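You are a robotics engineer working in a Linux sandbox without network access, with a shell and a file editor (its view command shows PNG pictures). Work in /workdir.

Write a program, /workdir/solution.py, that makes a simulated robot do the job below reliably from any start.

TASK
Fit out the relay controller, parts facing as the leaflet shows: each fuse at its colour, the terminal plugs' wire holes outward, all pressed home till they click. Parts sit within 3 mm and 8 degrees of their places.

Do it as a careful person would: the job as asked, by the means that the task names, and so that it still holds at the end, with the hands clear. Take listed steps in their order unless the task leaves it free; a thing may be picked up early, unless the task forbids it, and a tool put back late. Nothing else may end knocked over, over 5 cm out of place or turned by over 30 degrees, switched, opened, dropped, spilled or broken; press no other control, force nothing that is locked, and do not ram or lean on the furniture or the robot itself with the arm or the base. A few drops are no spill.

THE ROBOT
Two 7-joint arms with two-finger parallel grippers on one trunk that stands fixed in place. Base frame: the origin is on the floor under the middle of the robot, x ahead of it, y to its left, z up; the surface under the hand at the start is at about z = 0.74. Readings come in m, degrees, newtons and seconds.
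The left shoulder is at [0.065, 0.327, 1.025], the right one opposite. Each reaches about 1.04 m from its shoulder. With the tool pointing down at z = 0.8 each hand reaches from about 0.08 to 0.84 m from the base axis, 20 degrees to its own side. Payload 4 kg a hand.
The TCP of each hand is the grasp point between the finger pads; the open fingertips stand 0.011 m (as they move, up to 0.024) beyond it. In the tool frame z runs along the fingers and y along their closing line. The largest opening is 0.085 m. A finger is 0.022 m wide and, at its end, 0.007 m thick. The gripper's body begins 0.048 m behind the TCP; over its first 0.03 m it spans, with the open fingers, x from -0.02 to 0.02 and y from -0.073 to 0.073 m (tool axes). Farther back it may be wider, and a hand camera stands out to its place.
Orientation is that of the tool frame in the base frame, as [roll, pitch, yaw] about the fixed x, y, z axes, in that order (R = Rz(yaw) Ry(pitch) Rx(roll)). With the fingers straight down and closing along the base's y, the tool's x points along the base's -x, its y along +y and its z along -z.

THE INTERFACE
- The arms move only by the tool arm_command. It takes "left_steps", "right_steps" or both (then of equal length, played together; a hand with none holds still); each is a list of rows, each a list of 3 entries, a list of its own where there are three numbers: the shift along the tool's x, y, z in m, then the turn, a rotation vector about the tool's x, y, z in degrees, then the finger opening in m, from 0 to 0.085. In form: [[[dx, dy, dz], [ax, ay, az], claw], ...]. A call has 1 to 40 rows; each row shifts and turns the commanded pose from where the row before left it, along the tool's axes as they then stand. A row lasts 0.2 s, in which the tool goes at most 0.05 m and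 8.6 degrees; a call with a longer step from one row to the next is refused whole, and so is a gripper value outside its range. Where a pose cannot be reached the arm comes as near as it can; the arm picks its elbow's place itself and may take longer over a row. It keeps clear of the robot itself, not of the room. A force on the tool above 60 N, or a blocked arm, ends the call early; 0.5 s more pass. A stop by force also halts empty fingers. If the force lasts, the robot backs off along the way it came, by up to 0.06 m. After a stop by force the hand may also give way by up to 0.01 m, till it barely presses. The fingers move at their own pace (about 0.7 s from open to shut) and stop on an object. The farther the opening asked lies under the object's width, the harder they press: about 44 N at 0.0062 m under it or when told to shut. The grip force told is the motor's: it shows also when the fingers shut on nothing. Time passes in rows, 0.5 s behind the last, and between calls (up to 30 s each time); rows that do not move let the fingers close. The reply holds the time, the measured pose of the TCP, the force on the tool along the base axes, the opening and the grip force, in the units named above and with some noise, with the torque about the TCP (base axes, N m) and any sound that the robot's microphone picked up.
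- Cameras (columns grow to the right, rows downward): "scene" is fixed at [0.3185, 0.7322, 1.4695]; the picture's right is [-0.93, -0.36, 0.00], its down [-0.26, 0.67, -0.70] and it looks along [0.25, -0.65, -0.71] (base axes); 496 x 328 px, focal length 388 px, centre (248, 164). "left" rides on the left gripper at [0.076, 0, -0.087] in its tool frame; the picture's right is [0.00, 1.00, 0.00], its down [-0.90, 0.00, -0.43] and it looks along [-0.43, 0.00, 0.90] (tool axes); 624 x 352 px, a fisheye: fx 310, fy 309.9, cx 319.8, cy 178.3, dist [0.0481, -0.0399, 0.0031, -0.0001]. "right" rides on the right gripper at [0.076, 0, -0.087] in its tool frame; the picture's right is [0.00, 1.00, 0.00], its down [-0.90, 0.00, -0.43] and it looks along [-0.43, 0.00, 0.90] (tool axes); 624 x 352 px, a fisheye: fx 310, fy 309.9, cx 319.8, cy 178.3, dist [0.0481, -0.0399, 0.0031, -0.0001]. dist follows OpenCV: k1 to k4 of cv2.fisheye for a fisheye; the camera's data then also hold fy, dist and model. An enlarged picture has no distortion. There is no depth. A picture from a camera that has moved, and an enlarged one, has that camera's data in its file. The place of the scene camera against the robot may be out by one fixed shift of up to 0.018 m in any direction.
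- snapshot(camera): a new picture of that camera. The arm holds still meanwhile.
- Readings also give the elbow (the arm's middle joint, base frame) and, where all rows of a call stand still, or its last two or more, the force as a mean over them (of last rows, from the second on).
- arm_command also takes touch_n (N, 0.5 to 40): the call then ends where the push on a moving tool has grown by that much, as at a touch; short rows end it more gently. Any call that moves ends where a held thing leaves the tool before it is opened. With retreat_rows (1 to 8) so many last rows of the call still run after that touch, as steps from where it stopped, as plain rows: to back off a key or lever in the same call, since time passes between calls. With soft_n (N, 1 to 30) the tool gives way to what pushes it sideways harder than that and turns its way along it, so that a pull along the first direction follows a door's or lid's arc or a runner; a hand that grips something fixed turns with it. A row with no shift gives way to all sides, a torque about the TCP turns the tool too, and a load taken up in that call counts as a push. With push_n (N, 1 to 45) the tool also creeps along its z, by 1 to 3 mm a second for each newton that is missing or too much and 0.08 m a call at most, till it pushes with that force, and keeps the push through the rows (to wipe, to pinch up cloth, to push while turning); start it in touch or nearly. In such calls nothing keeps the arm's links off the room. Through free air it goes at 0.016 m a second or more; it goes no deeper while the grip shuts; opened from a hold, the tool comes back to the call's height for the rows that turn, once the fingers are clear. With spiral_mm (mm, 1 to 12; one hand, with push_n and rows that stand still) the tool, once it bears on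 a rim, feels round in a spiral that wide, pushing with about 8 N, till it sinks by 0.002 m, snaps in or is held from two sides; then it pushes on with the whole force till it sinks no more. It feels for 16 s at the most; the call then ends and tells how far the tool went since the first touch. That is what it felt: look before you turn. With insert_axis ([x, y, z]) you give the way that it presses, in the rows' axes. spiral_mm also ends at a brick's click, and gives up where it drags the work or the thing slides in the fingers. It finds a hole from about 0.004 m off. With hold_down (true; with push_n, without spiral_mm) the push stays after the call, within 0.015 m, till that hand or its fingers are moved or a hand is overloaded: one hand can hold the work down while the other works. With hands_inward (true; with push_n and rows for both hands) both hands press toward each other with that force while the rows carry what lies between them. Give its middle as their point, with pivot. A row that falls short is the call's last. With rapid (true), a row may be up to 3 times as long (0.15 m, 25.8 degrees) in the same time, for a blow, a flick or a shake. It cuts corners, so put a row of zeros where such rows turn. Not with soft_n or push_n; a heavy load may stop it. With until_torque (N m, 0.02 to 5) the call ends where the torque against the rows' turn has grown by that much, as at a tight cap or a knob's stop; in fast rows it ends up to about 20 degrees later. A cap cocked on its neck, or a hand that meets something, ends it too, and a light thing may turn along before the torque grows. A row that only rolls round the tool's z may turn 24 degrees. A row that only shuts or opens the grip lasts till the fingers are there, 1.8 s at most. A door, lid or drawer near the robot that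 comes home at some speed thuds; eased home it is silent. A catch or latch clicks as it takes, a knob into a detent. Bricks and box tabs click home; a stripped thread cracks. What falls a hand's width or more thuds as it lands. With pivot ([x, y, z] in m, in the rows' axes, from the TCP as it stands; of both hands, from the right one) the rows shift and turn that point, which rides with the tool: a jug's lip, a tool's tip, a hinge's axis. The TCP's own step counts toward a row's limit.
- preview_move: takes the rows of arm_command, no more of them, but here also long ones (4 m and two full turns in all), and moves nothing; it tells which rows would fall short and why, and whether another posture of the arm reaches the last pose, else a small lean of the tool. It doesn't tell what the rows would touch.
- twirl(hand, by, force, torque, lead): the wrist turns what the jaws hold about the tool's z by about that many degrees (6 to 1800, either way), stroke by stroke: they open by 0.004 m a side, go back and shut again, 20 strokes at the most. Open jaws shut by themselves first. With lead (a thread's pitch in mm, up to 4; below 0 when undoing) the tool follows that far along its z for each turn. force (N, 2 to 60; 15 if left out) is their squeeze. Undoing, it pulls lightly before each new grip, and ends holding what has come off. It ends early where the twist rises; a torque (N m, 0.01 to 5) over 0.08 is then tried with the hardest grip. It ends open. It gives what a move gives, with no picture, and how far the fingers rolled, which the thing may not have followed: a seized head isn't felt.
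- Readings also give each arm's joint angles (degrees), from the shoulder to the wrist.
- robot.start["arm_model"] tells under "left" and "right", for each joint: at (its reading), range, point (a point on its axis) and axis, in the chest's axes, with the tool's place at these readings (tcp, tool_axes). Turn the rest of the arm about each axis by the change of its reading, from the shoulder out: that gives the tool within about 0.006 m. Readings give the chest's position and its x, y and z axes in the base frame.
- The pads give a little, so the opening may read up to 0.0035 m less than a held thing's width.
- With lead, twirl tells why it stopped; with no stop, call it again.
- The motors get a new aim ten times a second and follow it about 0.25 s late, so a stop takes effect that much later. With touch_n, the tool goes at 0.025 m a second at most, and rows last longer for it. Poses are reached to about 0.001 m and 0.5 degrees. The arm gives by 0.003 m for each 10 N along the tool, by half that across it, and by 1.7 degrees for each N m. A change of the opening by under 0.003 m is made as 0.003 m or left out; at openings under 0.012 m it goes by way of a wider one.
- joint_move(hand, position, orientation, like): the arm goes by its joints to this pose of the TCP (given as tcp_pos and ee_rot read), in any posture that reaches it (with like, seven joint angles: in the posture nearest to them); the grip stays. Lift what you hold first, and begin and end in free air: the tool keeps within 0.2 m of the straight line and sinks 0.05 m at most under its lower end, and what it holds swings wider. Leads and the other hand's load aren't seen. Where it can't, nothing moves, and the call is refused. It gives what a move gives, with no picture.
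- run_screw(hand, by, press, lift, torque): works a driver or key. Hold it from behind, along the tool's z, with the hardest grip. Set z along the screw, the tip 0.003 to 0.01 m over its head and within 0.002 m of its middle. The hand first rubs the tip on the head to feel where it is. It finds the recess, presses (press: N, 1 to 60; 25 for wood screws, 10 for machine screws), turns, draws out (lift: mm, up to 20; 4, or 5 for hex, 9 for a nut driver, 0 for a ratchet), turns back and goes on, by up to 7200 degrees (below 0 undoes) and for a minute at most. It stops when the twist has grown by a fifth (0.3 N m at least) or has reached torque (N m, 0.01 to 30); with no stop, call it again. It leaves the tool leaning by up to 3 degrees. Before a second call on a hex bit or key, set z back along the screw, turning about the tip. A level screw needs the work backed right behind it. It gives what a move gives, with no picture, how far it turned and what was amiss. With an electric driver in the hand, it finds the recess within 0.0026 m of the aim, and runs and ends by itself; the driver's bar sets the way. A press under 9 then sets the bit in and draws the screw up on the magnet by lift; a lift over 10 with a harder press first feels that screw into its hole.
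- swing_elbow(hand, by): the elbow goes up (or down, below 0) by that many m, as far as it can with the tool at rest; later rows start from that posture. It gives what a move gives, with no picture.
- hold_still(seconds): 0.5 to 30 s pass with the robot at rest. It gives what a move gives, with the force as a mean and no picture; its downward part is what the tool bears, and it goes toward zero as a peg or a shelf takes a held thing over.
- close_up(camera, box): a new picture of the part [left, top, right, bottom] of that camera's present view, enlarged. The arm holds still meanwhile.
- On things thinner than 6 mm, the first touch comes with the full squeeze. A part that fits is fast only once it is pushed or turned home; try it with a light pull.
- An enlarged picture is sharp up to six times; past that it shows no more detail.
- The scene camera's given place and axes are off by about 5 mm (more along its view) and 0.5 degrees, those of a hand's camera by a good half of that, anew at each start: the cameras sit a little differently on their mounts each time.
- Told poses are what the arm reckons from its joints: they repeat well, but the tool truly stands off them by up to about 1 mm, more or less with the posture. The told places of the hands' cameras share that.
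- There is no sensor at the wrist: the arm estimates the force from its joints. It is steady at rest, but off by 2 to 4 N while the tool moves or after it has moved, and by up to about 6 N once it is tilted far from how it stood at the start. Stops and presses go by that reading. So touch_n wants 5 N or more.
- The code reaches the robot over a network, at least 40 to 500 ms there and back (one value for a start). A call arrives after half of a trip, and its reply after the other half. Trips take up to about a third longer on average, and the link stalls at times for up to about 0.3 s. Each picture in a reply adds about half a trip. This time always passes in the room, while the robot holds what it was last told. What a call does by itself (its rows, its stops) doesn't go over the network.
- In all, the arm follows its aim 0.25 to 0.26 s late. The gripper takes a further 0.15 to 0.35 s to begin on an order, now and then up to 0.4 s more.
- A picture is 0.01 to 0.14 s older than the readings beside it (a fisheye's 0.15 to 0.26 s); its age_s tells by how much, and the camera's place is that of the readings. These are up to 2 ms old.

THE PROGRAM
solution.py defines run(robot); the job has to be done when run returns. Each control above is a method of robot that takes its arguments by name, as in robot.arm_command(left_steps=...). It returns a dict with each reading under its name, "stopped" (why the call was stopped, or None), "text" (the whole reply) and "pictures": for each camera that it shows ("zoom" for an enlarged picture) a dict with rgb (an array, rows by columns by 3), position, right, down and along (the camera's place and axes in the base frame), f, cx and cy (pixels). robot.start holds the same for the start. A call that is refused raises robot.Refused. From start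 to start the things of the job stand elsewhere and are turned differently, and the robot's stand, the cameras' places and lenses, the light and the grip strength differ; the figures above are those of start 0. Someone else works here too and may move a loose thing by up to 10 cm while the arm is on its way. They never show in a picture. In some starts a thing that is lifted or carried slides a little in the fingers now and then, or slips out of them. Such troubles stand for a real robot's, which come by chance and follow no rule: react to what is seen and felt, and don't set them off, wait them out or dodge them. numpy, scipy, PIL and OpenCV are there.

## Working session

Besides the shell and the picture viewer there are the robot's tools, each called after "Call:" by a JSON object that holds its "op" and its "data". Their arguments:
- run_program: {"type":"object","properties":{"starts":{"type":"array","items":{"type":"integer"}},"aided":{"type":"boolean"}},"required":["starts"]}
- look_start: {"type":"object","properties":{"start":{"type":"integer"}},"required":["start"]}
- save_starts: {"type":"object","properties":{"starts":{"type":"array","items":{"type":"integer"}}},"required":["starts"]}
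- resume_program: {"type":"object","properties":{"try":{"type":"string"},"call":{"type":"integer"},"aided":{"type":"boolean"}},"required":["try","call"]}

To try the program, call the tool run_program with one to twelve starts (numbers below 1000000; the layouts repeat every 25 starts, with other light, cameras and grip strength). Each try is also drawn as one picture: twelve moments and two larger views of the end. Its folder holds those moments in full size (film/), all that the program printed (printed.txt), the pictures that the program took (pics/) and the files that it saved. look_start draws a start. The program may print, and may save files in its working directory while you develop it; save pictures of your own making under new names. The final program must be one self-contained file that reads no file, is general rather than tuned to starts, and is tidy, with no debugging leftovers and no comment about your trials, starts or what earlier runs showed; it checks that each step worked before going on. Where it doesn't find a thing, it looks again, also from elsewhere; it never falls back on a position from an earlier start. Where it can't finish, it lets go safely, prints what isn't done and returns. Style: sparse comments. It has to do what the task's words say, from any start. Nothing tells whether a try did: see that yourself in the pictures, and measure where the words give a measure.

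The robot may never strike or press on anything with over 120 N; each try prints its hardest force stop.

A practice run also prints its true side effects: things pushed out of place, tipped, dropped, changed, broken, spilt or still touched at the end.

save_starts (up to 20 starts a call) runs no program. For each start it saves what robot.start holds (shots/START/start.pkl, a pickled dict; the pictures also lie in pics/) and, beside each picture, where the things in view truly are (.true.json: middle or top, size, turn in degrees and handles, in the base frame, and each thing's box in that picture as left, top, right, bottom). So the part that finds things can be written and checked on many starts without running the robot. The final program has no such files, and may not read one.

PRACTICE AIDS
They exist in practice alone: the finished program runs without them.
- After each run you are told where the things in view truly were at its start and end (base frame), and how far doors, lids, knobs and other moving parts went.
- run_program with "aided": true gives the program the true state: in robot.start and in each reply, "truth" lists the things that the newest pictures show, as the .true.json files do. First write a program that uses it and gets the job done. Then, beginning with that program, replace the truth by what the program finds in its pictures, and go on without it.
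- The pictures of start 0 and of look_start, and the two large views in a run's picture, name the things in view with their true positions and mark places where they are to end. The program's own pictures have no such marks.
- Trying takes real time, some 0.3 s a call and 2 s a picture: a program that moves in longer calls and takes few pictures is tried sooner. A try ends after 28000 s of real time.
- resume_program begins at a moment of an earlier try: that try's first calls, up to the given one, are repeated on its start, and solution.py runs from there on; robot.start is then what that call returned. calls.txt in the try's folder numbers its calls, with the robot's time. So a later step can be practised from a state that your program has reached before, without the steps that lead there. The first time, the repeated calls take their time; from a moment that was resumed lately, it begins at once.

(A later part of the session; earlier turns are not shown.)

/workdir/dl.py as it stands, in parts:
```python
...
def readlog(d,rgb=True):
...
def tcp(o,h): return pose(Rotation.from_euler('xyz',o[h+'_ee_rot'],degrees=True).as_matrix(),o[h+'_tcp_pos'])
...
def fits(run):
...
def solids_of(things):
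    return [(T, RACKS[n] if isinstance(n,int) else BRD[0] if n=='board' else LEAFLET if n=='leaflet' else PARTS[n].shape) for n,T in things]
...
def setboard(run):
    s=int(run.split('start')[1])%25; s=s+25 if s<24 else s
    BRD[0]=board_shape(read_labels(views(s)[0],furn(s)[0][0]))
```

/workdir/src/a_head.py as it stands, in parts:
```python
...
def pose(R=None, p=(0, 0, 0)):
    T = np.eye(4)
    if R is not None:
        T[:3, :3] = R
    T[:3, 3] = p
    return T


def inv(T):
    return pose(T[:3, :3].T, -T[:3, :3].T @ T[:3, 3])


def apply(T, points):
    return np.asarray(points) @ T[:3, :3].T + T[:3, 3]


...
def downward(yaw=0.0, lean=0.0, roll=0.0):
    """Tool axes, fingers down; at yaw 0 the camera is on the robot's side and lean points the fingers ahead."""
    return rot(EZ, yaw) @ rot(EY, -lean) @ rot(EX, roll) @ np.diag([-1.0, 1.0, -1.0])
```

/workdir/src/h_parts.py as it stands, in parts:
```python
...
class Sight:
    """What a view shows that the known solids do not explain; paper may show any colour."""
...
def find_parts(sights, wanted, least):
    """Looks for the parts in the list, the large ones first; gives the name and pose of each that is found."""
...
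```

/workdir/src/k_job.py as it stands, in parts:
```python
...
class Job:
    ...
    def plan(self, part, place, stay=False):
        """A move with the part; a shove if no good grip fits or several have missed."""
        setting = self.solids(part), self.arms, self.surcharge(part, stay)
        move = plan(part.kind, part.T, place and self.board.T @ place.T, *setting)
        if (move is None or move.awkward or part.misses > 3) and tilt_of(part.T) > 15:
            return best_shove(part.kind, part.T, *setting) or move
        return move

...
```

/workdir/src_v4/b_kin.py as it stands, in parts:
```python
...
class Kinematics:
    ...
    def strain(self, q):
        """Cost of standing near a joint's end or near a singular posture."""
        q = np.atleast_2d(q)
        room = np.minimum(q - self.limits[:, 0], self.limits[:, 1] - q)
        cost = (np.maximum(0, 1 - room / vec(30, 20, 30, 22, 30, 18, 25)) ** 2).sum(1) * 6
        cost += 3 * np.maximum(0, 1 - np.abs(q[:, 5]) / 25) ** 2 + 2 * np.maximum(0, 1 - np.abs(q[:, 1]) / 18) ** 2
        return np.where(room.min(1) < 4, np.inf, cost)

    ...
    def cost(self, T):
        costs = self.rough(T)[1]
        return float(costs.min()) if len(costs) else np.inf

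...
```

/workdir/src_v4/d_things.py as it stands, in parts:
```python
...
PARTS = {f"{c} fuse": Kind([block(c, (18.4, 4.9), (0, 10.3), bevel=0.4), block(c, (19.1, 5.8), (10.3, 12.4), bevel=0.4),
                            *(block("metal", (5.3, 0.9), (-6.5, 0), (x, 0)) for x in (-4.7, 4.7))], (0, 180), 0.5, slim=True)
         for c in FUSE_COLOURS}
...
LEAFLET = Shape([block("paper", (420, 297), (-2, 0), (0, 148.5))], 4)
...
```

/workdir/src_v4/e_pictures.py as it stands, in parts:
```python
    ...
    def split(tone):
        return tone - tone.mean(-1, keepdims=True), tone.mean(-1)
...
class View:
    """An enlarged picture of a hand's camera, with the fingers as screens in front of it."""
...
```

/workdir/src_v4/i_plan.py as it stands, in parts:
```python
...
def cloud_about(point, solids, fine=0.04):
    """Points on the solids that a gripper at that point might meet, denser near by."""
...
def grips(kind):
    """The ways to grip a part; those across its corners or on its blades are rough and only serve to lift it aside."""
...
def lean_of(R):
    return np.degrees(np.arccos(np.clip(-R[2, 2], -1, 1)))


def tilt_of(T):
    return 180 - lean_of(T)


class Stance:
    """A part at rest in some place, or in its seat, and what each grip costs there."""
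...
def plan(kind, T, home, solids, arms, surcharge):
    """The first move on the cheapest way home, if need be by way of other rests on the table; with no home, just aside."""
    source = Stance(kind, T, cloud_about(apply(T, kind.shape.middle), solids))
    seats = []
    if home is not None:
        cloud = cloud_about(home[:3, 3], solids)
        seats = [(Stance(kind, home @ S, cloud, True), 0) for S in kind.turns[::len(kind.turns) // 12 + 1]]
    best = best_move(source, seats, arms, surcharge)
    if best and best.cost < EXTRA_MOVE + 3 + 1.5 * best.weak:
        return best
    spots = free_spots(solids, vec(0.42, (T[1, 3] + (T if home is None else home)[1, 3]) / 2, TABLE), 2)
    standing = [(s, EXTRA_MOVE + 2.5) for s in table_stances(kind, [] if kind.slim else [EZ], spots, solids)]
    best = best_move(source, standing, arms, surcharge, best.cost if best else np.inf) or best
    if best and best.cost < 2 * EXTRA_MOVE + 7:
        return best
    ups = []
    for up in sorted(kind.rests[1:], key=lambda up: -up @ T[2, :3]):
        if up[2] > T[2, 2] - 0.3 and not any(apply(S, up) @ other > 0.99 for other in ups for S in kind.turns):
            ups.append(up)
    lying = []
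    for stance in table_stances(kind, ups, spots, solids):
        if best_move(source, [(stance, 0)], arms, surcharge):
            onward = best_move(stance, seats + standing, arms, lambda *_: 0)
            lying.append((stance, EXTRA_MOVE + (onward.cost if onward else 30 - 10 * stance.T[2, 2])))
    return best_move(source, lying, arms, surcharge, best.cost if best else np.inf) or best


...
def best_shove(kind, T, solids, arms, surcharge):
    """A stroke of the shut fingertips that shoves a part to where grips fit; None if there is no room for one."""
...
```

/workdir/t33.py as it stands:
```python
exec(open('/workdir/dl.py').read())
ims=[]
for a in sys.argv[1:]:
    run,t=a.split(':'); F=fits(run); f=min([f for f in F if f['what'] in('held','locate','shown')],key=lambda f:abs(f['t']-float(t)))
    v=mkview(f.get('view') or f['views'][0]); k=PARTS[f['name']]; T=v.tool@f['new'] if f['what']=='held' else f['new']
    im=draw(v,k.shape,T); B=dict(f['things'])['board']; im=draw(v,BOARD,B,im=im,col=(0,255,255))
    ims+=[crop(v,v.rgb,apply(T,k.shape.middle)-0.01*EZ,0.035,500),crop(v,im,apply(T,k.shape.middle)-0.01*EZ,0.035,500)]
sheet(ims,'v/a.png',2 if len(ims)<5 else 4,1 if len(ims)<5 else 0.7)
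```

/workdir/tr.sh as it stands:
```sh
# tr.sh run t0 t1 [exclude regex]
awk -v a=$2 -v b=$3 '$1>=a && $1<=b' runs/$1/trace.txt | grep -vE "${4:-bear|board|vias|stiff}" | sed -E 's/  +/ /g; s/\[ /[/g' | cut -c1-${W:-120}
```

Call:
{"op": "run_program", "data": {"starts": [3,23,28,32], "aided": true}}

```text
start 3: the program ran to its end; ended at 1876 s after 917 calls; force stops 0; side effects: none; picture: runs/048_start3/film.png
truly, at the start (base frame, m): red fuse middle [0.58, 0.231, 0.754], turned -90.0 degrees; blue fuse middle [0.739, 0.298, 0.742], turned -110.0 degrees; yellow fuse middle [0.625, 0.161, 0.742], turned -65.0 degrees; green fuse middle [0.555, 0.168, 0.742], turned -165.0 degrees; green terminal plug middle [0.437, 0.276, 0.746], turned -138.0 degrees; green terminal plug middle [0.505, 0.279, 0.756], turned -90.0 degrees; green terminal plug middle [0.539, 0.226, 0.746], turned -68.0 degrees; green terminal plug middle [0.418, 0.087, 0.746], turned 103.0 degrees; blue display module middle [0.527, -0.246, 0.749], turned -65.0 degrees; purple control module middle [0.655, -0.448, 0.749], turned -90.0 degrees; red radio module middle [0.715, -0.109, 0.754], turned -138.0 degrees; white knob middle [0.731, -0.018, 0.748], turned -155.0 degrees; orange relay middle [0.624, 0.327, 0.75], turned 77.0 degrees; orange relay middle [0.793, 0.257, 0.75], turned -67.0 degrees; orange relay middle [0.709, 0.112, 0.75], turned -106.0 degrees; orange relay middle [0.794, 0.175, 0.75], turned 40.0 degrees
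truly, at the end (base frame, m): red fuse middle [0.55, 0.078, 0.764], turned -90.0 degrees; blue fuse middle [0.55, 0.037, 0.764], turned 90.0 degrees; yellow fuse middle [0.55, -0.004, 0.764], turned 90.0 degrees; green fuse middle [0.55, -0.045, 0.764], turned -90.0 degrees; green terminal plug middle [0.506, 0.037, 0.766], turned -90.0 degrees; green terminal plug middle [0.506, -0.045, 0.766], turned -90.0 degrees; green terminal plug middle [0.506, -0.004, 0.766], turned -90.0 degrees; green terminal plug middle [0.506, 0.078, 0.766], turned -90.0 degrees; blue display module middle [0.606, -0.106, 0.764], turned -90.0 degrees; purple control module middle [0.558, -0.106, 0.764], turned -90.0 degrees; red radio module middle [0.51, -0.088, 0.769], turned -91.0 degrees; white knob middle [0.51, -0.128, 0.77], turned -53.0 degrees; orange relay middle [0.598, 0.078, 0.775], turned 90.0 degrees; orange relay middle [0.598, -0.004, 0.775], turned -90.0 degrees; orange relay middle [0.598, 0.037, 0.775], turned -90.0 degrees; orange relay middle [0.598, -0.045, 0.775], turned 90.0 degrees
All parts are fitted.

start 23: the program ran to its end; ended at 4537 s after 1934 calls; force stops 0; side effects: none; picture: runs/048_start23/film.png
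truly, at the start (base frame, m): red fuse middle [0.672, 0.223, 0.742], turned -97.0 degrees; blue fuse middle [0.521, 0.434, 0.742], turned -113.0 degrees; yellow fuse middle [0.607, 0.15, 0.742], turned -126.0 degrees; green fuse middle [0.605, 0.249, 0.742], turned -10.0 degrees; green terminal plug middle [0.457, 0.355, 0.746], turned 150.0 degrees; green terminal plug middle [0.49, 0.291, 0.746], turned -90.0 degrees; green terminal plug middle [0.401, 0.24, 0.746], turned -113.0 degrees; green terminal plug middle [0.474, 0.049, 0.746], turned -99.0 degrees; blue display module middle [0.481, -0.282, 0.749], turned -177.0 degrees; purple control module middle [0.751, -0.447, 0.749], turned -52.0 degrees; red radio module middle [0.47, -0.372, 0.754], turned 57.0 degrees; white knob middle [0.463, -0.016, 0.748], turned 4.0 degrees; orange relay middle [0.686, 0.388, 0.75], turned 80.0 degrees; orange relay middle [0.835, 0.175, 0.75], turned -48.0 degrees; orange relay middle [0.714, 0.213, 0.765], turned -91.0 degrees; orange relay middle [0.713, 0.165, 0.765], turned -91.0 degrees
truly, at the end (base frame, m): red fuse middle [0.6, 0.078, 0.764], turned 90.0 degrees; blue fuse middle [0.6, 0.037, 0.764], turned 90.0 degrees; yellow fuse middle [0.6, -0.004, 0.764], turned 90.0 degrees; green fuse middle [0.6, -0.045, 0.764], turned 90.0 degrees; green terminal plug middle [0.556, 0.078, 0.766], turned -90.0 degrees; green terminal plug middle [0.556, 0.037, 0.766], turned -90.0 degrees; green terminal plug middle [0.556, -0.045, 0.766], turned -90.0 degrees; green terminal plug middle [0.556, -0.004, 0.766], turned -90.0 degrees; blue display module middle [0.656, -0.106, 0.764], turned -90.0 degrees; purple control module middle [0.608, -0.106, 0.764],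 turned -89.0 degrees; red radio module middle [0.559, -0.088, 0.769], turned -90.0 degrees; white knob middle [0.56, -0.128, 0.77], turned -33.0 degrees; orange relay middle [0.648, -0.004, 0.775], turned 90.0 degrees; orange relay middle [0.648, -0.045, 0.775], turned 90.0 degrees; orange relay middle [0.648, 0.037, 0.775], turned -90.0 degrees; orange relay middle [0.648, 0.078, 0.775], turned -90.0 degrees
All parts are fitted.

start 28: the program ran to its end; ended at 3400 s after 1694 calls; force stops 0; side effects: relay display is still touched; picture: runs/048_start28/film.png
truly, at the start (base frame, m): red fuse middle [0.58, 0.231, 0.754], turned -90.0 degrees; blue fuse middle [0.739, 0.298, 0.742], turned -110.0 degrees; yellow fuse middle [0.625, 0.161, 0.742], turned -65.0 degrees; green fuse middle [0.555, 0.168, 0.742], turned -165.0 degrees; green terminal plug middle [0.437, 0.276, 0.746], turned -138.0 degrees; green terminal plug middle [0.505, 0.279, 0.756], turned -90.0 degrees; green terminal plug middle [0.539, 0.226, 0.746], turned -68.0 degrees; green terminal plug middle [0.418, 0.087, 0.746], turned 103.0 degrees; blue display module middle [0.527, -0.246, 0.749], turned -65.0 degrees; purple control module middle [0.655, -0.448, 0.749], turned -90.0 degrees; red radio module middle [0.715, -0.109, 0.754], turned -138.0 degrees; white knob middle [0.731, -0.018, 0.748], turned -155.0 degrees; orange relay middle [0.624, 0.327, 0.75], turned 77.0 degrees; orange relay middle [0.793, 0.257, 0.75], turned -67.0 degrees; orange relay middle [0.709, 0.112, 0.75], turned -106.0 degrees; orange relay middle [0.794, 0.175, 0.75], turned 40.0 degrees
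truly, at the end (base frame, m): red fuse middle [0.55, 0.078, 0.764], turned -90.0 degrees; blue fuse middle [0.55, 0.037, 0.764], turned 90.0 degrees; yellow fuse middle [0.55, -0.004, 0.764], turned -90.0 degrees; green fuse middle [0.55, -0.045, 0.764], turned 90.0 degrees; green terminal plug middle [0.506, -0.045, 0.766], turned -90.0 degrees; green terminal plug middle [0.506, -0.004, 0.766], turned -89.0 degrees; green terminal plug middle [0.506, 0.037, 0.766], turned -90.0 degrees; green terminal plug middle [0.507, 0.078, 0.766], turned -90.0 degrees; blue display module middle [0.158, 0.053, 0.749], turned 96.0 degrees; purple control module middle [0.558, -0.106, 0.764], turned -89.0 degrees; red radio module middle [0.51, -0.088, 0.769], turned -90.0 degrees; white knob middle [0.51, -0.128, 0.77], turned -107.0 degrees; orange relay middle [0.598, 0.078, 0.775], turned -90.0 degrees; orange relay middle [0.598, 0.037, 0.775], turned -90.0 degrees; orange relay middle [0.758, 0.01, 0.757], turned -93.0 degrees; orange relay middle [0.598, -0.004, 0.775], turned -90.0 degrees
Not fitted: display module, relay

start 32: the program ran to its end; ended at 2543 s after 1210 calls; force stops 0; side effects: none; picture: runs/048_start32/film.png
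truly, at the start (base frame, m): red fuse middle [0.489, 0.03, 0.742], turned -15.0 degrees; blue fuse middle [0.671, 0.199, 0.742], turned -115.0 degrees; yellow fuse middle [0.645, 0.032, 0.743], turned -120.0 degrees; green fuse middle [0.63, 0.179, 0.754], turned -90.0 degrees; green terminal plug middle [0.49, 0.242, 0.746], turned 171.0 degrees; green terminal plug middle [0.379, 0.052, 0.746], turned 81.0 degrees; green terminal plug middle [0.431, 0.068, 0.746], turned -164.0 degrees; green terminal plug middle [0.713, 0.031, 0.746], turned 2.0 degrees; blue display module middle [0.606, -0.259, 0.752], turned 2.0 degrees; purple control module middle [0.479, -0.326, 0.749], turned -14.0 degrees; red radio module middle [0.707, -0.378, 0.754], turned -113.0 degrees; white knob middle [0.52, -0.43, 0.748], turned 118.0 degrees; orange relay middle [0.723, 0.265, 0.765], turned -91.0 degrees; orange relay middle [0.721, 0.217, 0.765], turned -91.0 degrees; orange relay middle [0.72, 0.169, 0.765], turned -91.0 degrees; orange relay middle [0.728, -0.041, 0.75], turned 111.0 degrees
truly, at the end (base frame, m): red fuse middle [0.6, -0.022, 0.764], turned 90.0 degrees; blue fuse middle [0.6, -0.063, 0.764], turned 90.0 degrees; yellow fuse middle [0.6, -0.104, 0.764], turned 90.0 degrees; green fuse middle [0.6, -0.145, 0.764], turned -90.0 degrees; green terminal plug middle [0.556, -0.145, 0.766], turned -90.0 degrees; green terminal plug middle [0.556, -0.063, 0.766], turned -90.0 degrees; green terminal plug middle [0.556, -0.022, 0.766], turned -90.0 degrees; green terminal plug middle [0.556, -0.104, 0.766], turned -90.0 degrees; blue display module middle [0.656, -0.206, 0.764], turned -90.0 degrees; purple control module middle [0.608, -0.206, 0.764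], turned -90.0 degrees; red radio module middle [0.56, -0.188, 0.769], turned -90.0 degrees; white knob middle [0.56, -0.228, 0.77], turned 168.0 degrees; orange relay middle [0.648, -0.063, 0.775], turned -90.0 degrees; orange relay middle [0.648, -0.104, 0.775], turned 90.0 degrees; orange relay middle [0.648, -0.022, 0.775], turned -90.0 degrees; orange relay middle [0.648, -0.145, 0.775], turned -90.0 degrees
All parts are fitted.
```

```bash
cd /workdir; for s in 28 23; do echo == $s; grep -E "TESTDROP|TROUBLE|NO WAY|REFUSED|SURVEY|other plan|gone|-> shove|Traceback|HOME" runs/048_start$s/trace.txt | cut -c1-90 | sed 's/TROUBLE //; s/  */ /g' | awk '{printf "%s |", $0; if (/HOME/) print ""}' | cut -c1-1800; done
```

```text
== 28
 51.6 SURVEY 6 16 missing [] | 131.9 HOME red fuse |
 157.4 REFUSED joint_move it found no way there; nothing moved | 166.3 Slipped the part left the fingers | 296.0 HOME blue fuse |
 325.4 REFUSED joint_move it found no way there; nothing moved | 341.1 TESTDROP yellow fuse [0.52 0.04 0.75] | 341.1 Slipped test drop | 430.8 REFUSED joint_move it found no way there; nothing moved | 463.9 HOME yellow fuse |
 465.1 green fuse -> shove left [ 0. -30. 0.] -4.56 | 610.9 TESTDROP green fuse [ 0.49 -0.03 0.75] | 610.9 Slipped test drop | 738.8 HOME green fuse |
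 777.0 TESTDROP plug [0.62 0. 0.75] | 777.0 Slipped test drop | 889.8 HOME plug |
 916.6 Slipped the part left the fingers | 961.4 Trouble the fingers met something on the way | 962.8 REFUSED joint_move it found no way there; nothing moved |1003.3 Trouble the fingers met something on the way |1036.1 Trouble the hand did not get there |1037.2 REFUSED joint_move it found no way there; nothing moved |1038.4 REFUSED joint_move it found no way there; nothing moved |1039.5 REFUSED joint_move it found no way there; nothing moved |1064.2 plug -> shove right [ 6. -10.39 0. ] -4.59 |1177.6 SURVEY 6 11 missing [] |1205.2 REFUSED joint_move it found no way there; nothing moved |1295.9 Trouble out of reach |1362.2 HOME plug |
1455.4 TESTDROP plug [0.56 0.04 0.75] |1455.4 Slipped test drop |1566.4 HOME plug |
1597.8 TESTDROP plug [0.62 0.01 0.75] |1597.8 Slipped test drop |1625.6 other plan (0.01760263280019426, 94.95290577056188) |1678.2 HOME plug |
1709.8 TESTDROP display module [0.49 0.09 0.75] |1709.8 Slipped test drop |1811.6 SURVEY 6 7 missing ['display module'] |1910.5 SURVEY 6 7 missing ['display module'] |1978.0 HOME control module |
2024.0 HOME radio module |
2069.0 HOME knob |
2118.9 TESTDROP relay [ 0.57 -0.08 0.75] |2118.9 Slipped test drop |2201.7 Trouble the relay does not sit right in the fingers |2285.6 HOME relay |
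2340.9 Slipped the part left the fingers |2357.0 relay NO WAY [0.76 0.01 0.76] tilt 65 |2368.9 relay NO WAY [0.76 0.01 0.76] tilt 66 |2371.8 relay NO WAY [0.76 0.01 0.76] tilt 66 |2374.8 relay NO WAY [0.76 0.01 0.76] tilt 66 |2437.9 SURVEY 6 3 missing ['display module'] |2529.8 SURVEY 6 3 missing ['display module'] |2529.8 relay NO WAY [0.76 0.01 0.76] tilt 66 |2672.6 HOME relay |
2795.2 HOME relay |
2795.2 relay NO WAY [0.76 0.01 0.76] tilt 66 |2811.8 relay NO WAY [0.76 0.01 0.76] tilt 66 |2814.8 relay NO WAY [0.76 0.01 0.76] tilt 66 |2817.8 relay NO WAY [0.76 0.01 0.76] tilt 66 |2820.5 relay NO WAY [0.76 0.01 0.76] tilt 66 |2903.2 SURVEY 6 1 missing ['display module'] |2991.6 SURVEY 6 1 missing ['display module'] |2991.6 relay NO WAY [0.76 0.01 0.76] tilt 66 |3017.6 relay NO WAY [0.76 0.01 0.76] tilt 66 |3075.7 SURVEY 6 1 missing ['display module'] |3167.4 SURVEY 6 1 missing ['display module'] |3167.4 relay NO WAY [0.76 0.01 0.76] tilt 66 |3192.2 relay NO WAY [0.76 0.01 0.76] tilt 66 |3195.0 relay NO WAY [0.76 0.01 0.76] tilt 66 |3197.8 relay NO WAY [0.76 0.01 0.76] tilt 65 |3200.7 relay NO WAY [0.76 0.01 0.76] tilt 66 |3257.7 SURVEY 6 1 missing ['display module'] |3347.1 SURVEY 6 1 missing ['display module'] |3347.1 relay NO WAY [0.76 0.01 0.76] tilt 66 |3371.2 relay NO WAY [0.76 0.01 0.76] tilt 66 |3375.9 relay NO WAY [0.76 0.01 0.76] tilt 66 |3378.8 relay NO WAY [0.76 0.01 0.76] tilt 65 |3381.6 relay NO WAY [0.76 0.01 0.76] tilt 66 |
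== 23
 86.2 SURVEY 6 16 missing [] | 134.1 REFUSED joint_move it found no way there; nothing moved | 169.7 HOME red fuse |
 247.6 HOME blue fuse |
 294.2 Slipped the part left the fingers | 374.9 HOME yellow fuse |
 376.6 green fuse -> shove left [ 0. 132. 0.] -3.05 | 476.9 TESTDROP green fuse [ 0.56 -0.09 0.75] | 476.9 Slipped test drop | 583.6 SURVEY 6 12 missing ['green fuse'] | 693.7 SURVEY 6 12 missing ['green fuse'] | 798.4 TESTDROP plug [0.61 0.04 0.75] | 798.4 Slipped test drop | 882.0 HOME plug |
 974.2 TESTDROP plug [0.67 0.05 0.75] | 974.2 Slipped test drop |1114.6 HOME plug |
1192.3 plug NO WAY [0.77 0.06 0.75] tilt 92 |1198.0 plug NO WAY [0.77 0.03 0.75] tilt 90 |1201.7 plug NO WAY [0.77 0.03 0.75] tilt 90 |1205.5 plug NO WAY [0.77 0.03 0.75] tilt 90 |1209.4 plug NO WAY [0.77 0.03 0.75] tilt 90 |1269.2 SURVEY 6 11 missing [] |1269.2 plug NO WAY [0.77 0.03 0.75] tilt 90 |1278.0 plug NO WAY [0.77 0.06 0.75] tilt 90 |1282.2 plug NO WAY [0.77 0.06 0.75] tilt 90 |1285.9 plug NO WAY [0.77 0.06 0.75] tilt 90 |1285.9 Trouble out of reach |1290.2 plug NO WAY [0.77 0.06 0.75] tilt 90 |1369.8 SURVEY 6 11 missing [] |1369.8 plug NO WAY [0.77 0.06 0.75] tilt 90 |1380.0 plug NO WAY [0.77 0.06 0.75] tilt 90 |1383.7 plug NO WAY [0.77 0.03 0.75] tilt 90 |1387.6 plug NO WAY [0.77 0.03 0.75] tilt 90 |1391.5 plug NO WAY [0.77 0.03 0.75] tilt 90 |1395.2 plug NO WAY [0.77 0.03 0.75] tilt 90 |1399.0 plug NO WAY [0.77 0.03 0.75] tilt 90 |1403.6 plug NO WAY [0.77 0.06 0.75] tilt 90 |1408.0 plug NO WAY [0.77 0.06 0.75] tilt 90 |1408.0 Trouble out of reach |1412.2 plug NO WAY [0.77 0.06 0.75] tilt 90 |1492.0 SURVEY 6 11 missing [] |1492.0 plug NO WAY [0.77 0.06 0.75] tilt 90 |1502.1 plug NO WAY [0.77 0.06 0.75] tilt 90 |1505.9 plug NO WAY [0.77 0.03 0.75] tilt 90 |1510.0 plug NO WAY [0.77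 0.03 0.75] tilt 90 |1551.0 TESTDROP display module [ 0.67 -0.13 0.75] |1551.0 Slipped test drop |1725.2 HOME display module |
1795.2 HOME control module |
1835.9 TESTDROP radio module [0.57 0.03 0.75] |1835.9 Slipped test drop |1920.1 HOME radio module |
1973.5 TESTDROP knob [ 0.58 -0.12 0.75] |1973.5 Slipped test drop |2040.2 HOME knob |
2103.8 HOME relay |
2159.3 HOME relay |
2161.9 Trouble out of reach |2166.8 Trouble out of reach |2170.7 Trouble out of reach |2174.6 relay -> shove left [8.49 8.49 0. ] -4.85 |2256.6 REFUSED joint_move it found no way there; nothing moved |2292.2 HOME relay |
2406.6 TESTDROP relay [ 0.54 -0.08 0.75] |2406.6 Slipped test drop |2583.4 Resisted the part does not enter its socket |2689.0 HOME relay |
2767.1 SURVEY 6 3 missing [] |2767.1 green fuse NO WAY [0.77 0.03 0.74] tilt 88 |2794.3 green fuse NO WAY [0.77 0.03 0.74] tilt 87 |2800.2 green fuse NO WAY [0.77 0.04 0.74] tilt 88 |2806.5 green fuse NO WAY [0.77 0.04 0.74] tilt 88 |2812.7 green fuse NO WAY [0.77 0.03 0.74] tilt 88 |2897.2 SURVEY 6 3 missing [] |2897.2 green fuse NO WAY [0.77 0.03 0.74] tilt 87 |2906.9 green fuse NO WAY [0.77 0.03 0.74] tilt 88 |2912.5 green fuse NO WAY [0.77 0.03 0.74] tilt 88 |2918.4 green fuse NO WAY [0.77 0.04 0.74] tilt 88 |2924.3 green fuse NO WAY [0.77 0.03 0.74] tilt 76 |2942.3 Trouble the plug is not where it was |3063.8 SURVEY 6 3 missing [] |3081.8 Trouble the plug is not where it was |3204.0 SURVEY 6 2 missing ['plug'] |3316.1 SURVEY 6 2 missing ['plug'] |3435.0 TESTDROP plug [ 0.58 -0.06 0.75] |3435.0 Slipped test drop |3519.8 Trouble the fingers did not close on the plug |3534.4 gone plug [ 0.59 -0.06 0.79] -0.67 |3649.6 SURVEY 6 3 missing [] |3733.2 SURVEY 6 3 missing [] |3767.5 other plan (0.019010173264617, 166.28417895532235) |3783.4 other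 plan (0.02585415715688234, 179.59666009933792) |3793.8 other plan (0.025433733756772242, 172.18023432203552) |3793.8 plug -> shove right [ 16.97 -16.97 0. ] -4.24 |3819.9 other plan (0.03450153926172547, 15.000000009937365) |3819.9 plug -> shove right [ 7.76 -28.98 0. ] -4.25 |3858.7 other plan (0.04273177879261585, 0.0006244489009024883) |3980.6 TESTDROP plug [0.58 0.08 0.75] |3980.6 Slipped test drop |4015.0 REFUSED joint_move it found no way there; nothing moved |4079.3 HOME plug |
4158.9 SURVEY 6 2 missing [] |4184.0 other plan (0.019355590671140416, 100.37102753447795) |4265.5 other plan (0.02704995097789405, 105.23197166046508) |4428.3 HOME green fuse |
4457.8 Slipped the part left the fingers |4529.6 HOME plug |
```

```bash
cd /workdir && W=135 bash tr.sh 048_start23 470 700 'bear|peck' | cut -c1-130 | head -30;  W=135 bash tr.sh 048_start23 1114 1206 'bear|peck' | cut -c1-130 | head -20; W=135 bash tr.sh 048_start23 2689 2800 'bear|peck' | cut -c1-130 | head; python t33.py 048_start23:1198.0 048_start23:2794.3 048_start28:2368.9 048_start28:2811.8 2>&1 | tail -3
```

```text
 476.9 TESTDROP green fuse [0.56 -0.09 0.75]
 476.9 TROUBLE Slipped test drop
 484.5 search ['green fuse']
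 500.0 search ['green fuse']
 515.2 search ['green fuse']
 519.9 search ['green fuse']
 583.6 board match 0.7
 583.6 found plug [0.49 0.29 0.75] err [0.1 -1.3 0.3] tilt 90/90 yaw -90/-90.0
 583.6 found relay [0.71 0.21 0.77] err [-0.9 -1.6 0.5] tilt 0/0 yaw 89/-91.0
 583.6 found plug [0.4 0.24 0.75] err [-0.6 -0.4 0.3] tilt 90/90 yaw -113/-113.0
 583.6 found plug [0.46 0.35 0.75] err [-1. -0.1 0.3] tilt 90/90 yaw 149/150.0
 583.6 found relay [0.71 0.16 0.77] err [-0.5 -1.2 0.5] tilt 0/0 yaw 87/-91.0
 583.6 found control module [0.75 -0.45 0.75] err [-0.3 -1.9 0.2] tilt 0/0 yaw -51/-52.0
 583.6 found plug [0.47 0.05 0.75] err [-0.2 -0.6 0.2] tilt 90/90 yaw -99/-99.0
 583.6 found relay [0.69 0.39 0.75] err [-0.9 -1.6 0.5] tilt 90/90 yaw -33/80.0
 583.6 found radio module [0.47 -0.37 0.75] err [3. -1.1 0.5] tilt 0/0 yaw 56/57.0
 583.6 found relay [0.83 0.18 0.75] err [-0.3 0.2 0.5] tilt 90/90 yaw 172/-48.0
 583.6 found display module [0.48 -0.28 0.75] err [-2.9 -1.9 0.2] tilt 0/0 yaw -177/-177.0
 583.6 found knob [0.46 -0.02 0.75] err [-0.2 -1.3 -0.1] tilt 0/0 yaw -147/4.0
 583.6 SURVEY 6 12 missing ['green fuse']
 693.7 board match 0.6
 693.7 SURVEY 6 12 missing ['green fuse']
1114.6 shown 0.54 0.53 0.95 err [0.9 -0.4 -0.3] tilt 0/1 yaw -90/-90.0
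1114.6 HOME plug
1114.6 green fuse -> table 88 right [0.61 -0.08 0.76] tilt 180 lean 50>42 w 6 cost 35.3 
1137.9 locate 0.8 3.64 1.46 err [1.2 0.7 0.5] tilt 179/180 yaw 135/-45.0
1137.9 locate again 0.85 err [1.2 0.7 0.5] tilt 179/180 yaw 135/-45.0
1146.8 locate 0.96 0.29 0.81 err [1. 1. 0.6] tilt 178/180 yaw -45/-45.0
1146.8 locate again 1.01 err [1. 1. 0.6] tilt 178/180 yaw -45/-45.0
1161.7 gripped 4.5 of 5.8 [0.9 -0.33 0.01] [0.2 -1.5 1.7] 24.3
1165.2 vias 1
1181.3 (stiff fit 1.02 0.18 0.01 )
1181.3 held 1.14 [-0.3 -0.04 -0.23] -0.0 err [0.5 -0. -0.5] tilt 180/178 yaw -180/180.0
1187.5 down [-0.77 0.26 -0.26]
1192.3 plug NO WAY [0.77 0.06 0.75] tilt 92
1198.0 locate 1.32 2.41 4.78 err [1. -1.2 0.3] tilt 90/90 yaw 178/-3.0
1198.0 stripes 8.58 0.85
1198.0 plug NO WAY [0.77 0.03 0.75] tilt 90
1201.7 locate 1.42 0.37 0.48 err [1.6 -1. 0.3] tilt 90/90 yaw 1/-179.0
1201.7 stripes 8.6 0.85
1201.7 plug NO WAY [0.77 0.03 0.75] tilt 90
1205.5 locate 1.44 0.07 180.0 err [1.6 -1. 0.3] tilt 90/90 yaw 1/-179.0
2689.0 shown 0.79 0.45 0.89 err [-65.7 -210.9 9.7] tilt 0/0 yaw -90/-91.0
2689.0 HOME relay
2767.1 board match 0.65
2767.1 found plug [0.77 0.06 0.75] err [-0.8 -2. 0.2] tilt 90/90 yaw 168/-3.0
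2767.1 found green fuse [0.77 0.03 0.74] err [391.6 13.7 -7.4] tilt 88/179 yaw 92/-180.0
2767.1 found plug [0.64 -0.1 0.79] err [88.4 -136.2 19.5] tilt 102/1 yaw -35/-90.0
2767.1 SURVEY 6 3 missing []
2767.1 green fuse NO WAY [0.77 0.03 0.74] tilt 88
2794.3 locate 0.97 1.7 0.07 err [393. 14.7 -7.4] tilt 87/179 yaw 92/-180.0
2794.3 locate again 1.02 err [393. 14.7 -7.4] tilt 87/179 yaw 92/-180.0
```

View /workdir/v/a.png

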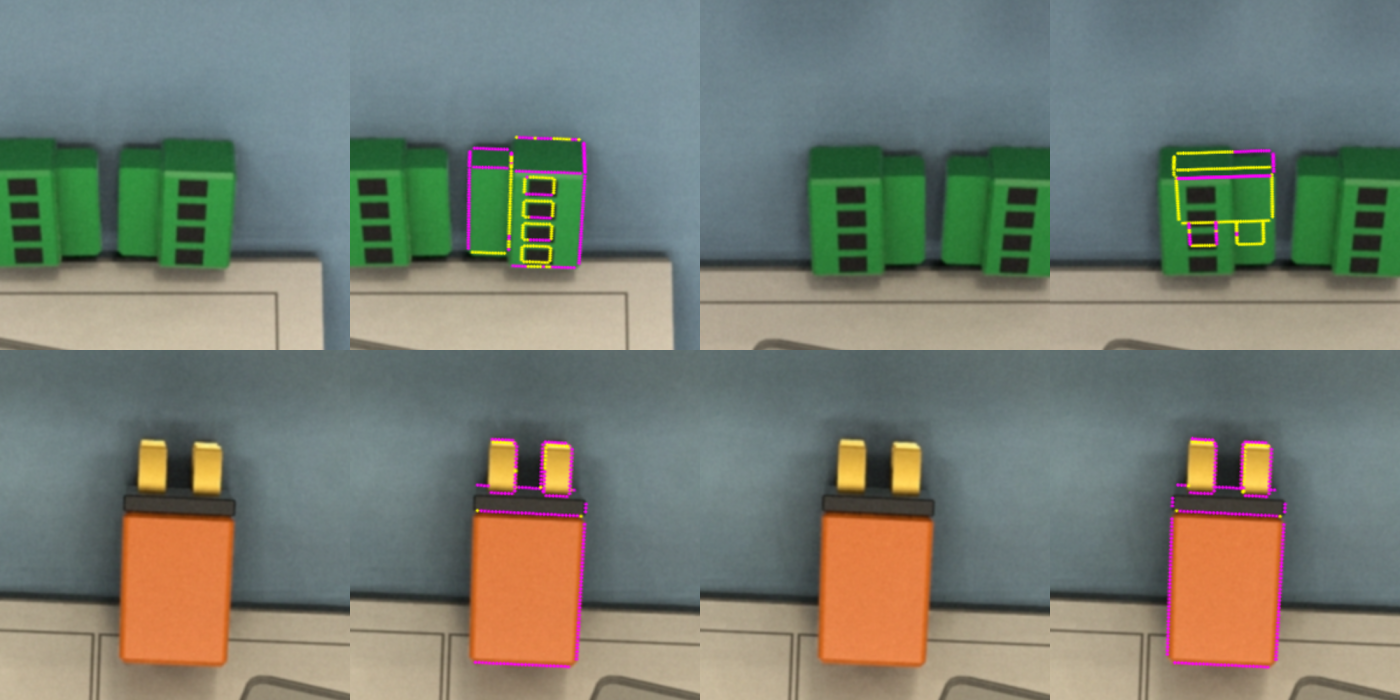

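```bash
cd /workdir && cat t44.py | cut -c1-250; sed -n '/def find_leaflet/,/^def /p' src/g_find.py; cat src/b_kin.py | sed -n 1,111p
```

```text
exec(open('/workdir/t28.py').read().split('rng=')[0])
g={}; exec(open('/workdir/src_v3/i_plan.py').read().split('def best_shove(')[1].join(['def old_shove(','']),globals())
for run in sys.argv[1:]:
    FF=[f for f in fits(run) if f['what']=='locate']
    ts=[float(l.split()[0]) for l in open(f'runs/{run}/trace.txt') if 'shoved' in l][:3]
    for t in ts:
        f=[f for f in FF if f['t']<t][-1]; k=PARTS[f['name']]; S=solids_of(f['things']); out=f"{run} {t:.0f} {f['name']:11}"
        for fn in (old_shove,best_shove):
            t0=time.time(); m=fn(k,f['new'],S,job.arms,lambda *a:0)
            out+=f" | {time.time()-t0:4.1f}s cost {m.cost:4.1f} shift {np.round(m.shift[:2]/MM)} ease {ease(k,m.end,S,job.arms):.1f}"
        print(out,flush=True)
def find_leaflet(views, board):
    def stencil(x, y):
        return centre_surround(x, y - 0.004, 0.42, 0.012, 0.014) * (y < 0.010)
    ground = ground_map(views, TABLE)
    layer = (ground[..., 1] - ground[..., 0]) * ~covers(board, BOARD, 0.004)
    T, score = peak_pose(*stencil_fit(layer, stencil, 0.23, range(-130, -49, 2)), TABLE)
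    return T @ pose(p=-9 * MM * EY) if score > 0.7 else None


def find_racks(views, ground, taken):

# ---------------------------------------------------------------- arm kinematics

class Kinematics:
    def __init__(self, model, chest):
        self.limits = np.array(model["range"], float)
        self.axes = np.array([unit(np.array(a)) for a in model["axis"]]) @ chest[:3, :3].T
        self.points = apply(chest, model["point"])
        self.tool = chest @ pose(np.array(model["tool_axes"]).T, model["tcp"])
        self.tool, self.points, self.axes = self.chain(-np.array(model["at"]))
        self.tool[:3, :3] = Rotation.from_matrix(self.tool[:3, :3]).as_matrix()
        self.signs = np.sign(self.axes.sum(1))
        z = self.points[:, 2]
        self.shoulder = vec(*self.points[0, :2], z[1])
        self.upper, self.fore, self.hand = z[3] - z[1], z[5] - z[3], self.tool[2, 3] - z[5]
        self.side = np.sign(self.shoulder[1])
        self.posts = apply(chest, [(-0.1, 0, 0), (0.06, -0.33 * self.side, 0)])[:, :2]

    def chain(self, q):
        """Tool pose, joint places and joint axes, for one posture or many."""
        R, t = np.eye(3), np.zeros(3)
        points, axes = np.empty((2, *q.shape, 3))
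        for i in range(7):
            points[..., i, :], axes[..., i, :] = R @ self.points[i] + t, R @ self.axes[i]
            R = R @ rot(self.axes[i], q[..., i])
            t = points[..., i, :] - R @ self.points[i]
        T = np.zeros((*q.shape[:-1], 4, 4))
        T[..., :3, :3], T[..., :3, 3], T[..., 3, 3] = R, t, 1
        return T @ self.tool, points, axes

    def jacobian(self, q):
        T, points, axes = self.chain(q)
        return T, np.concatenate([np.cross(axes, T[..., None, :3, 3] - points), 0.3 * axes], -1).swapaxes(-1, -2)

    def refine(self, T, q):
        q = np.array(q, float)
        for _ in range(14):
            now, J = self.jacobian(q)
            error = np.r_[T[:3, 3] - now[:3, 3], 0.3 * rotvec(T[:3, :3] @ now[:3, :3].T)]
            if np.abs(error).max() < 5e-5:
                return q
            step = np.degrees(J.T @ np.linalg.solve(J @ J.T + 1e-5 * np.eye(6), error))
            q += step * min(1.0, 20 / np.abs(step).max())
        return None

    def strain(self, q):
        """Cost of standing near a joint's end or near a singular posture."""
        q = np.atleast_2d(q)
        room = np.minimum(q - self.limits[:, 0], self.limits[:, 1] - q)
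        cost = (np.maximum(0, 1 - room / vec(30, 20, 30, 22, 30, 18, 25)) ** 2).sum(1) * 6
        cost += 3 * np.maximum(0, 1 - np.abs(q[:, 5]) / 25) ** 2 + 2 * np.maximum(0, 1 - np.abs(q[:, 1]) / 18) ** 2
        return np.where(room.min(1) < 4, np.inf, cost)

    def leeway(self, points):
        """Room between points of the arm and the trunk or the other arm's shoulder."""
        return np.linalg.norm(points[..., None, :2] - self.posts, axis=-1).min(-1) - 0.13

    def rough(self, T):
        """Elbow-up postures of an arm without link offsets, with their costs."""
        reach = T[:3, 3] - self.hand * T[:3, 2] - self.shoulder
        d = np.linalg.norm(reach)
        if not 0.2 < d < self.upper + self.fore - 0.003:
            return np.zeros((0, 7)), np.zeros(0)
        ahead = reach / d
        up = unit(EZ - ahead * ahead[2])
        swivel = np.radians(np.arange(-30, 71, 10.0))
        along = (self.upper ** 2 - self.fore ** 2 + d * d) / (2 * d)
        out = np.outer(np.cos(swivel), up) + np.outer(np.sin(swivel), self.side * np.cross(up, ahead))
        elbow = along * ahead + np.sqrt(max(self.upper ** 2 - along ** 2, 0)) * out

        def aim(v):
            a = np.stack([np.arctan2(v[:, 1], v[:, 0]), np.arctan2(np.hypot(v[:, 0], v[:, 1]), v[:, 2])], 1)
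            return a, Rotation.from_euler("ZY", a).as_matrix()
        a12, R2 = aim(elbow)
        a34, R4 = aim(np.einsum("nji,nj->ni", R2, reach - elbow))
        M = np.transpose(R2 @ R4, (0, 2, 1)) @ T[:3, :3] @ self.tool[:3, :3].T
        a56, R6 = aim(M[:, :, 2])
        M = np.transpose(R6, (0, 2, 1)) @ M
        q = np.degrees(np.hstack([a12, a34, a56, np.arctan2(M[:, 1, :1], M[:, 0, :1])]))
        flipped = q * vec(1, 1, 1, 1, 1, -1, 1) + vec(0, 0, 0, 0, 180, 0, 180)
        q = wrap(np.vstack([q, flipped]) * self.signs)
        leeway = self.leeway(self.shoulder + np.linspace(elbow, reach, 4)).min(0)
        cost = np.where(leeway > 0, 6 * np.maximum(0, 1 - leeway / 0.05) ** 2, np.inf)
        cost += ((np.degrees(swivel) - 15) / 35) ** 2 + np.maximum(0, 0.10 - elbow[:, 2]) * 30
        return q, self.strain(q) + np.tile(cost, 2) + (q[:, 4] / 130) ** 2

    def cost(self, T):
        costs = self.rough(T)[1]
        return float(costs.min()) if len(costs) else np.inf

    def solve(self, T, near=None, then=()):
        """A comfortable posture at T from which the poses in 'then' can be followed."""
        q, cost = self.rough(T)
        if near is not None and len(q):
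            cost = cost + (np.abs(q - near) / 200).sum(1) + 1.5 * (q[:, 5] * near[5] < 0)
        best = (np.inf, None)
        for i in np.argsort(cost)[:6]:
            if cost[i] > best[0] or not np.isfinite(cost[i]):
                break
            exact = last = self.refine(T, q[i])
            total, before = cost[i], T
            for goal in (T, *then):
                steps = 1 + int(max(np.array(gap(before, goal)) / (0.08, 25)))
                for k in range(steps):
                    last = None if last is None else self.refine(blend(before, goal, (k + 1) / steps), last)
                total += np.inf if last is None else 0.5 * self.strain(last)[0]
                before = goal
            if total < best[0]:
                best = (total, exact)
        return best[1]
```

```bash
cd /workdir && cat t28.py | head -8 | cut -c1-250; cat > t56.py <<'E'
exec(open('/workdir/t28.py').read().split('rng=')[0])
for run,t in (('048_start28',2368.9),('048_start23',1201.7)):
    f=min((f for f in fits(run) if f['what']=='locate'),key=lambda f:abs(f['t']-t)); k=PARTS[f['name']]; S=solids_of(f['things']); T=f['new']; c=apply(T,k.shape.middle)
    Lf=[P for P,s in S if s is LEAFLET][0]; print(run,'part',c*1000,'in leaflet frame min',apply(inv(Lf)@T,k.hull).min(0)*1000,'leaflet at',Lf[:3,3]*1000,Lf[:3,1])
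    for nm,sol in (('all',S),('noleaf',[x for x in S if x[1] is not LEAFLET])):
        st=Stance(k,T,cloud_about(c,sol)); W=[w for w in range(len(grips(k))) if st.cost(w) is not None]
        R=[w for w in W if any(np.isfinite(st.strain(a,w)) for a in job.arms)]
        print(nm,len(W),len(R),[(int(lean_of(T[:3,:3]@grips(k)[w].R)),round(float(st.cost(w).min()),1),[round(st.strain(a,w),1) for a in job.arms]) for w in W[:14]])
        t0=time.time(); m=plan(k,T,None,sol,job.arms,lambda *a:0); print(' plan',m and m.cost,time.time()-t0); t0=time.time(); m=best_shove(k,T,sol,job.arms,lambda *a:0); print(' shove',m and (m.cost,m.shift),time.time()-t0)
for lean in (0,10,20,30,40,50): print(lean,[[round(job.arms[0].strain(pose(downward(yaw,lean),(x,0.01,0.78))),1) for yaw in (0,180)] for x in (0.7,0.76,0.8)])
E
python t56.py | cut -c1-600
```

```text
exec(open('/workdir/dl.py').read())
trace=lambda *a:None
class Fake:
    def __init__(s,st): s.start=st
D=survey(28); job=Job(Fake(D['start'])); F=furn(28); B=F[0][0]
P=[Place(*p) for p in places(FUSE_COLOURS)]
rng=np.random.default_rng(int(sys.argv[1]))
for idx,n in eval(sys.argv[2]):
048_start28 part [756.32   7.39 756.8 ] in leaflet frame min [-122.53  -15.49    1.74] leaflet at [ 767.02 -105.37  740.  ] [ 0.5  -0.03  0.87]
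all 52 46 [(15, 0.3, [inf, inf]), (5, 0.2, [inf, inf]), (4, 1.5, [inf, inf]), (4, 0.2, [inf, inf]), (14, 0.3, [0.0, 0.0]), (14, 0.2, [0.0, 0.0]), (24, 0.4, [0.0, 0.0]), (24, 0.4, [0.0, 0.0]), (34, 0.5, [0.1, 0.1]), (34, 0.5, [0.1, 0.1]), (44, 0.7, [0.2, 0.2]), (54, 1.0, [0.1, 0.1]), (24, 5.3, [0.0, 0.2]), (24, 5.3, [0.0, 0.0])]
 plan None 0.12636256217956543
 shove None 0.12436914443969727
noleaf 76 50 [(65, 1.4, [inf, inf]), (55, 1.1, [inf, inf]), (45, 0.9, [inf, inf]), (45, 0.8, [inf, inf]), (35, 0.6, [inf, inf]), (35, 0.6, [inf, inf]), (25, 0.4, [inf, inf]), (25, 0.4, [inf, inf]), (15, 0.3, [inf, inf]), (15, 0.3, [inf, inf]), (5, 0.2, [inf, inf]), (5, 0.2, [inf, inf]), (4, 0.2, [inf, inf]), (4, 0.2, [inf, inf])]
 plan None 0.0991365909576416
 shove None 0.010513782501220703
048_start23 part [771.62  33.01 746.26] in leaflet frame min [-168.12   -8.98   -2.85] leaflet at [ 779. -124.  740.] [0.5  0.   0.87]
all 0 0 []
 plan None 0.11491727828979492
 shove None 0.015329360961914062
noleaf 43 14 [(70, 1.7, [inf, inf]), (60, 1.4, [inf, 1.7]), (50, 1.1, [inf, 1.2]), (40, 0.9, [inf, inf]), (40, 0.9, [inf, inf]), (30, 0.7, [inf, inf]), (30, 0.7, [inf, inf]), (20, 0.5, [inf, inf]), (20, 0.5, [inf, inf]), (10, 0.4, [inf, inf]), (10, 0.4, [inf, inf]), (0, 0.4, [inf, inf]), (0, 0.4, [inf, inf]), (9, 0.4, [inf, inf])]
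 plan 8.830728 0.13547587394714355
 shove None 0.010314702987670898
0 [[inf, inf], [inf, inf], [inf, inf]]
10 [[0.0, inf], [inf, inf], [inf, inf]]
20 [[0.0, inf], [0.0, inf], [0.1, inf]]
30 [[0.1, inf], [0.1, inf], [0.0, inf]]
40 [[0.2, inf], [0.1, inf], [0.1, inf]]
50 [[0.1, inf], [0.2, inf], [0.2, inf]]
```

```bash
cd /workdir && sed -i 's/if up\[2\] > T\[2, 2\] - 0.3 and/if up[2] > min(T[2, 2], 0) - 0.3 and/' src/i_plan.py && cat >> dl.py <<'E'
def logviews(run,t0,t1):
    L=readlog('runs/'+run,False); F=fits(run); ref={}; V=[]
    R=[o for n,kw,o in L if isinstance(o,dict) and 'left_tcp_pos' in o]
    for g in F:
        if g['what']=='locate' and len(ref)<2:
            r=g['views'][0]; h='left' if any(np.allclose(tcp(o,'left')[:3,3],r['args'][2][:3,3]) for o in R if abs(o['time']-g['t'])<12) else 'right'
            ref[h]=r['args'][:2]
    for nm,kw,o in L:
        if not isinstance(o,dict): continue
        if 'left_tcp_pos' in o: last=o
        if nm=='close_up' and t0<last['time']<=t1:
            h=kw['camera']; p=o['pictures']['zoom']; p['rgb']=cv2.imread(p['file'])[:,:,::-1].copy()
            V.append(View(p,*ref.get(h,(np.zeros(3),np.ones(3))),tcp(last,h),last[h+'_gripper_width'])); V[-1].t=last['time']
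    return V,F
E
cat > t57.py <<'E'
exec(open('/workdir/dl.py').read())
trace=lambda *a:None
run,t0,t1,names=sys.argv[1],float(sys.argv[2]),float(sys.argv[3]),sys.argv[4].split(',')
setboard(run); V,F=logviews(run,t0,t1); f=[f for f in F if f['t']<=t0][-1]
B=[T for n,T in f['things'] if n=='board'][0]
things=[(n,T) for n,T in f['things']+[(f['name'],f['new'])] if n not in PARTS or (np.abs(apply(inv(B),T[:3,3])[:2])<(0.125,0.075)).all() and T[2,2]>0.99 or n not in names]
S=[Sight(v,solids_of(things)) for v in V]
_c=candidates
def candidates(s,w,th=False):
    t=time.time(); C=list(_c(s,w,th)); print(w,th,f'{time.time()-t:.0f}s',[(round(float(a),2),n[:7],(apply(T,PARTS[n].shape.middle)*1000).astype(int).tolist(),int(tilt_of(T))) for a,n,T in sorted(C,key=lambda c:-c[0])[:7]]); return C
print([(n,apply(T,PARTS[n].shape.middle).round(3)) for n,T in find_parts(S,names,0.9)])
E
python t57.py 048_start23 2689.0 2767.1 'plug,plug,green fuse'; python t57.py 048_start23 476.9 693.7 'green fuse'
```

```text
['plug', 'plug'] False 2s [(1.07, 'plug', [770, 58, 746], 90), (0.92, 'plug', [644, -99, 785], 101), (0.8, 'plug', [766, 39, 750], 89), (0.78, 'plug', [764, 58, 751], 0), (0.76, 'plug', [767, 36, 750], 90), (0.47, 'plug', [616, -6, 765], 92), (0.46, 'plug', [618, 60, 758], 89)]
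['green fuse'] False 2s [(1.18, 'green f', [770, 32, 742], 87), (0.94, 'green f', [770, 29, 742], 87), (0.93, 'green f', [379, 20, 748], 51), (0.72, 'green f', [378, 18, 749], 179), (0.21, 'green f', [623, -24, 762], 88), (0.12, 'green f', [636, -95, 797], 0), (0.05, 'green f', [585, 17, 760], 44)]
[('plug', array([0.77, 0.06, 0.75])), ('plug', array([ 0.65, -0.1 ,  0.79])), ('green fuse', array([0.77, 0.03, 0.74]))]
['green fuse'] False 2s [(0.45, 'green f', [608, -85, 761], 0), (0.35, 'green f', [618, 21, 760], 51), (0.33, 'green f', [623, -22, 755], 87), (-0.08, 'green f', [617, 65, 761], 0), (-0.19, 'green f', [611, 57, 761], 0)]
['green fuse'] True 6s [(0.52, 'green f', [622, -16, 759], 69), (0.45, 'green f', [608, -85, 761], 0), (0.37, 'green f', [624, 16, 755], 87), (-0.08, 'green f', [617, 65, 761], 0), (-0.19, 'green f', [611, 57, 761], 0)]
[]
```

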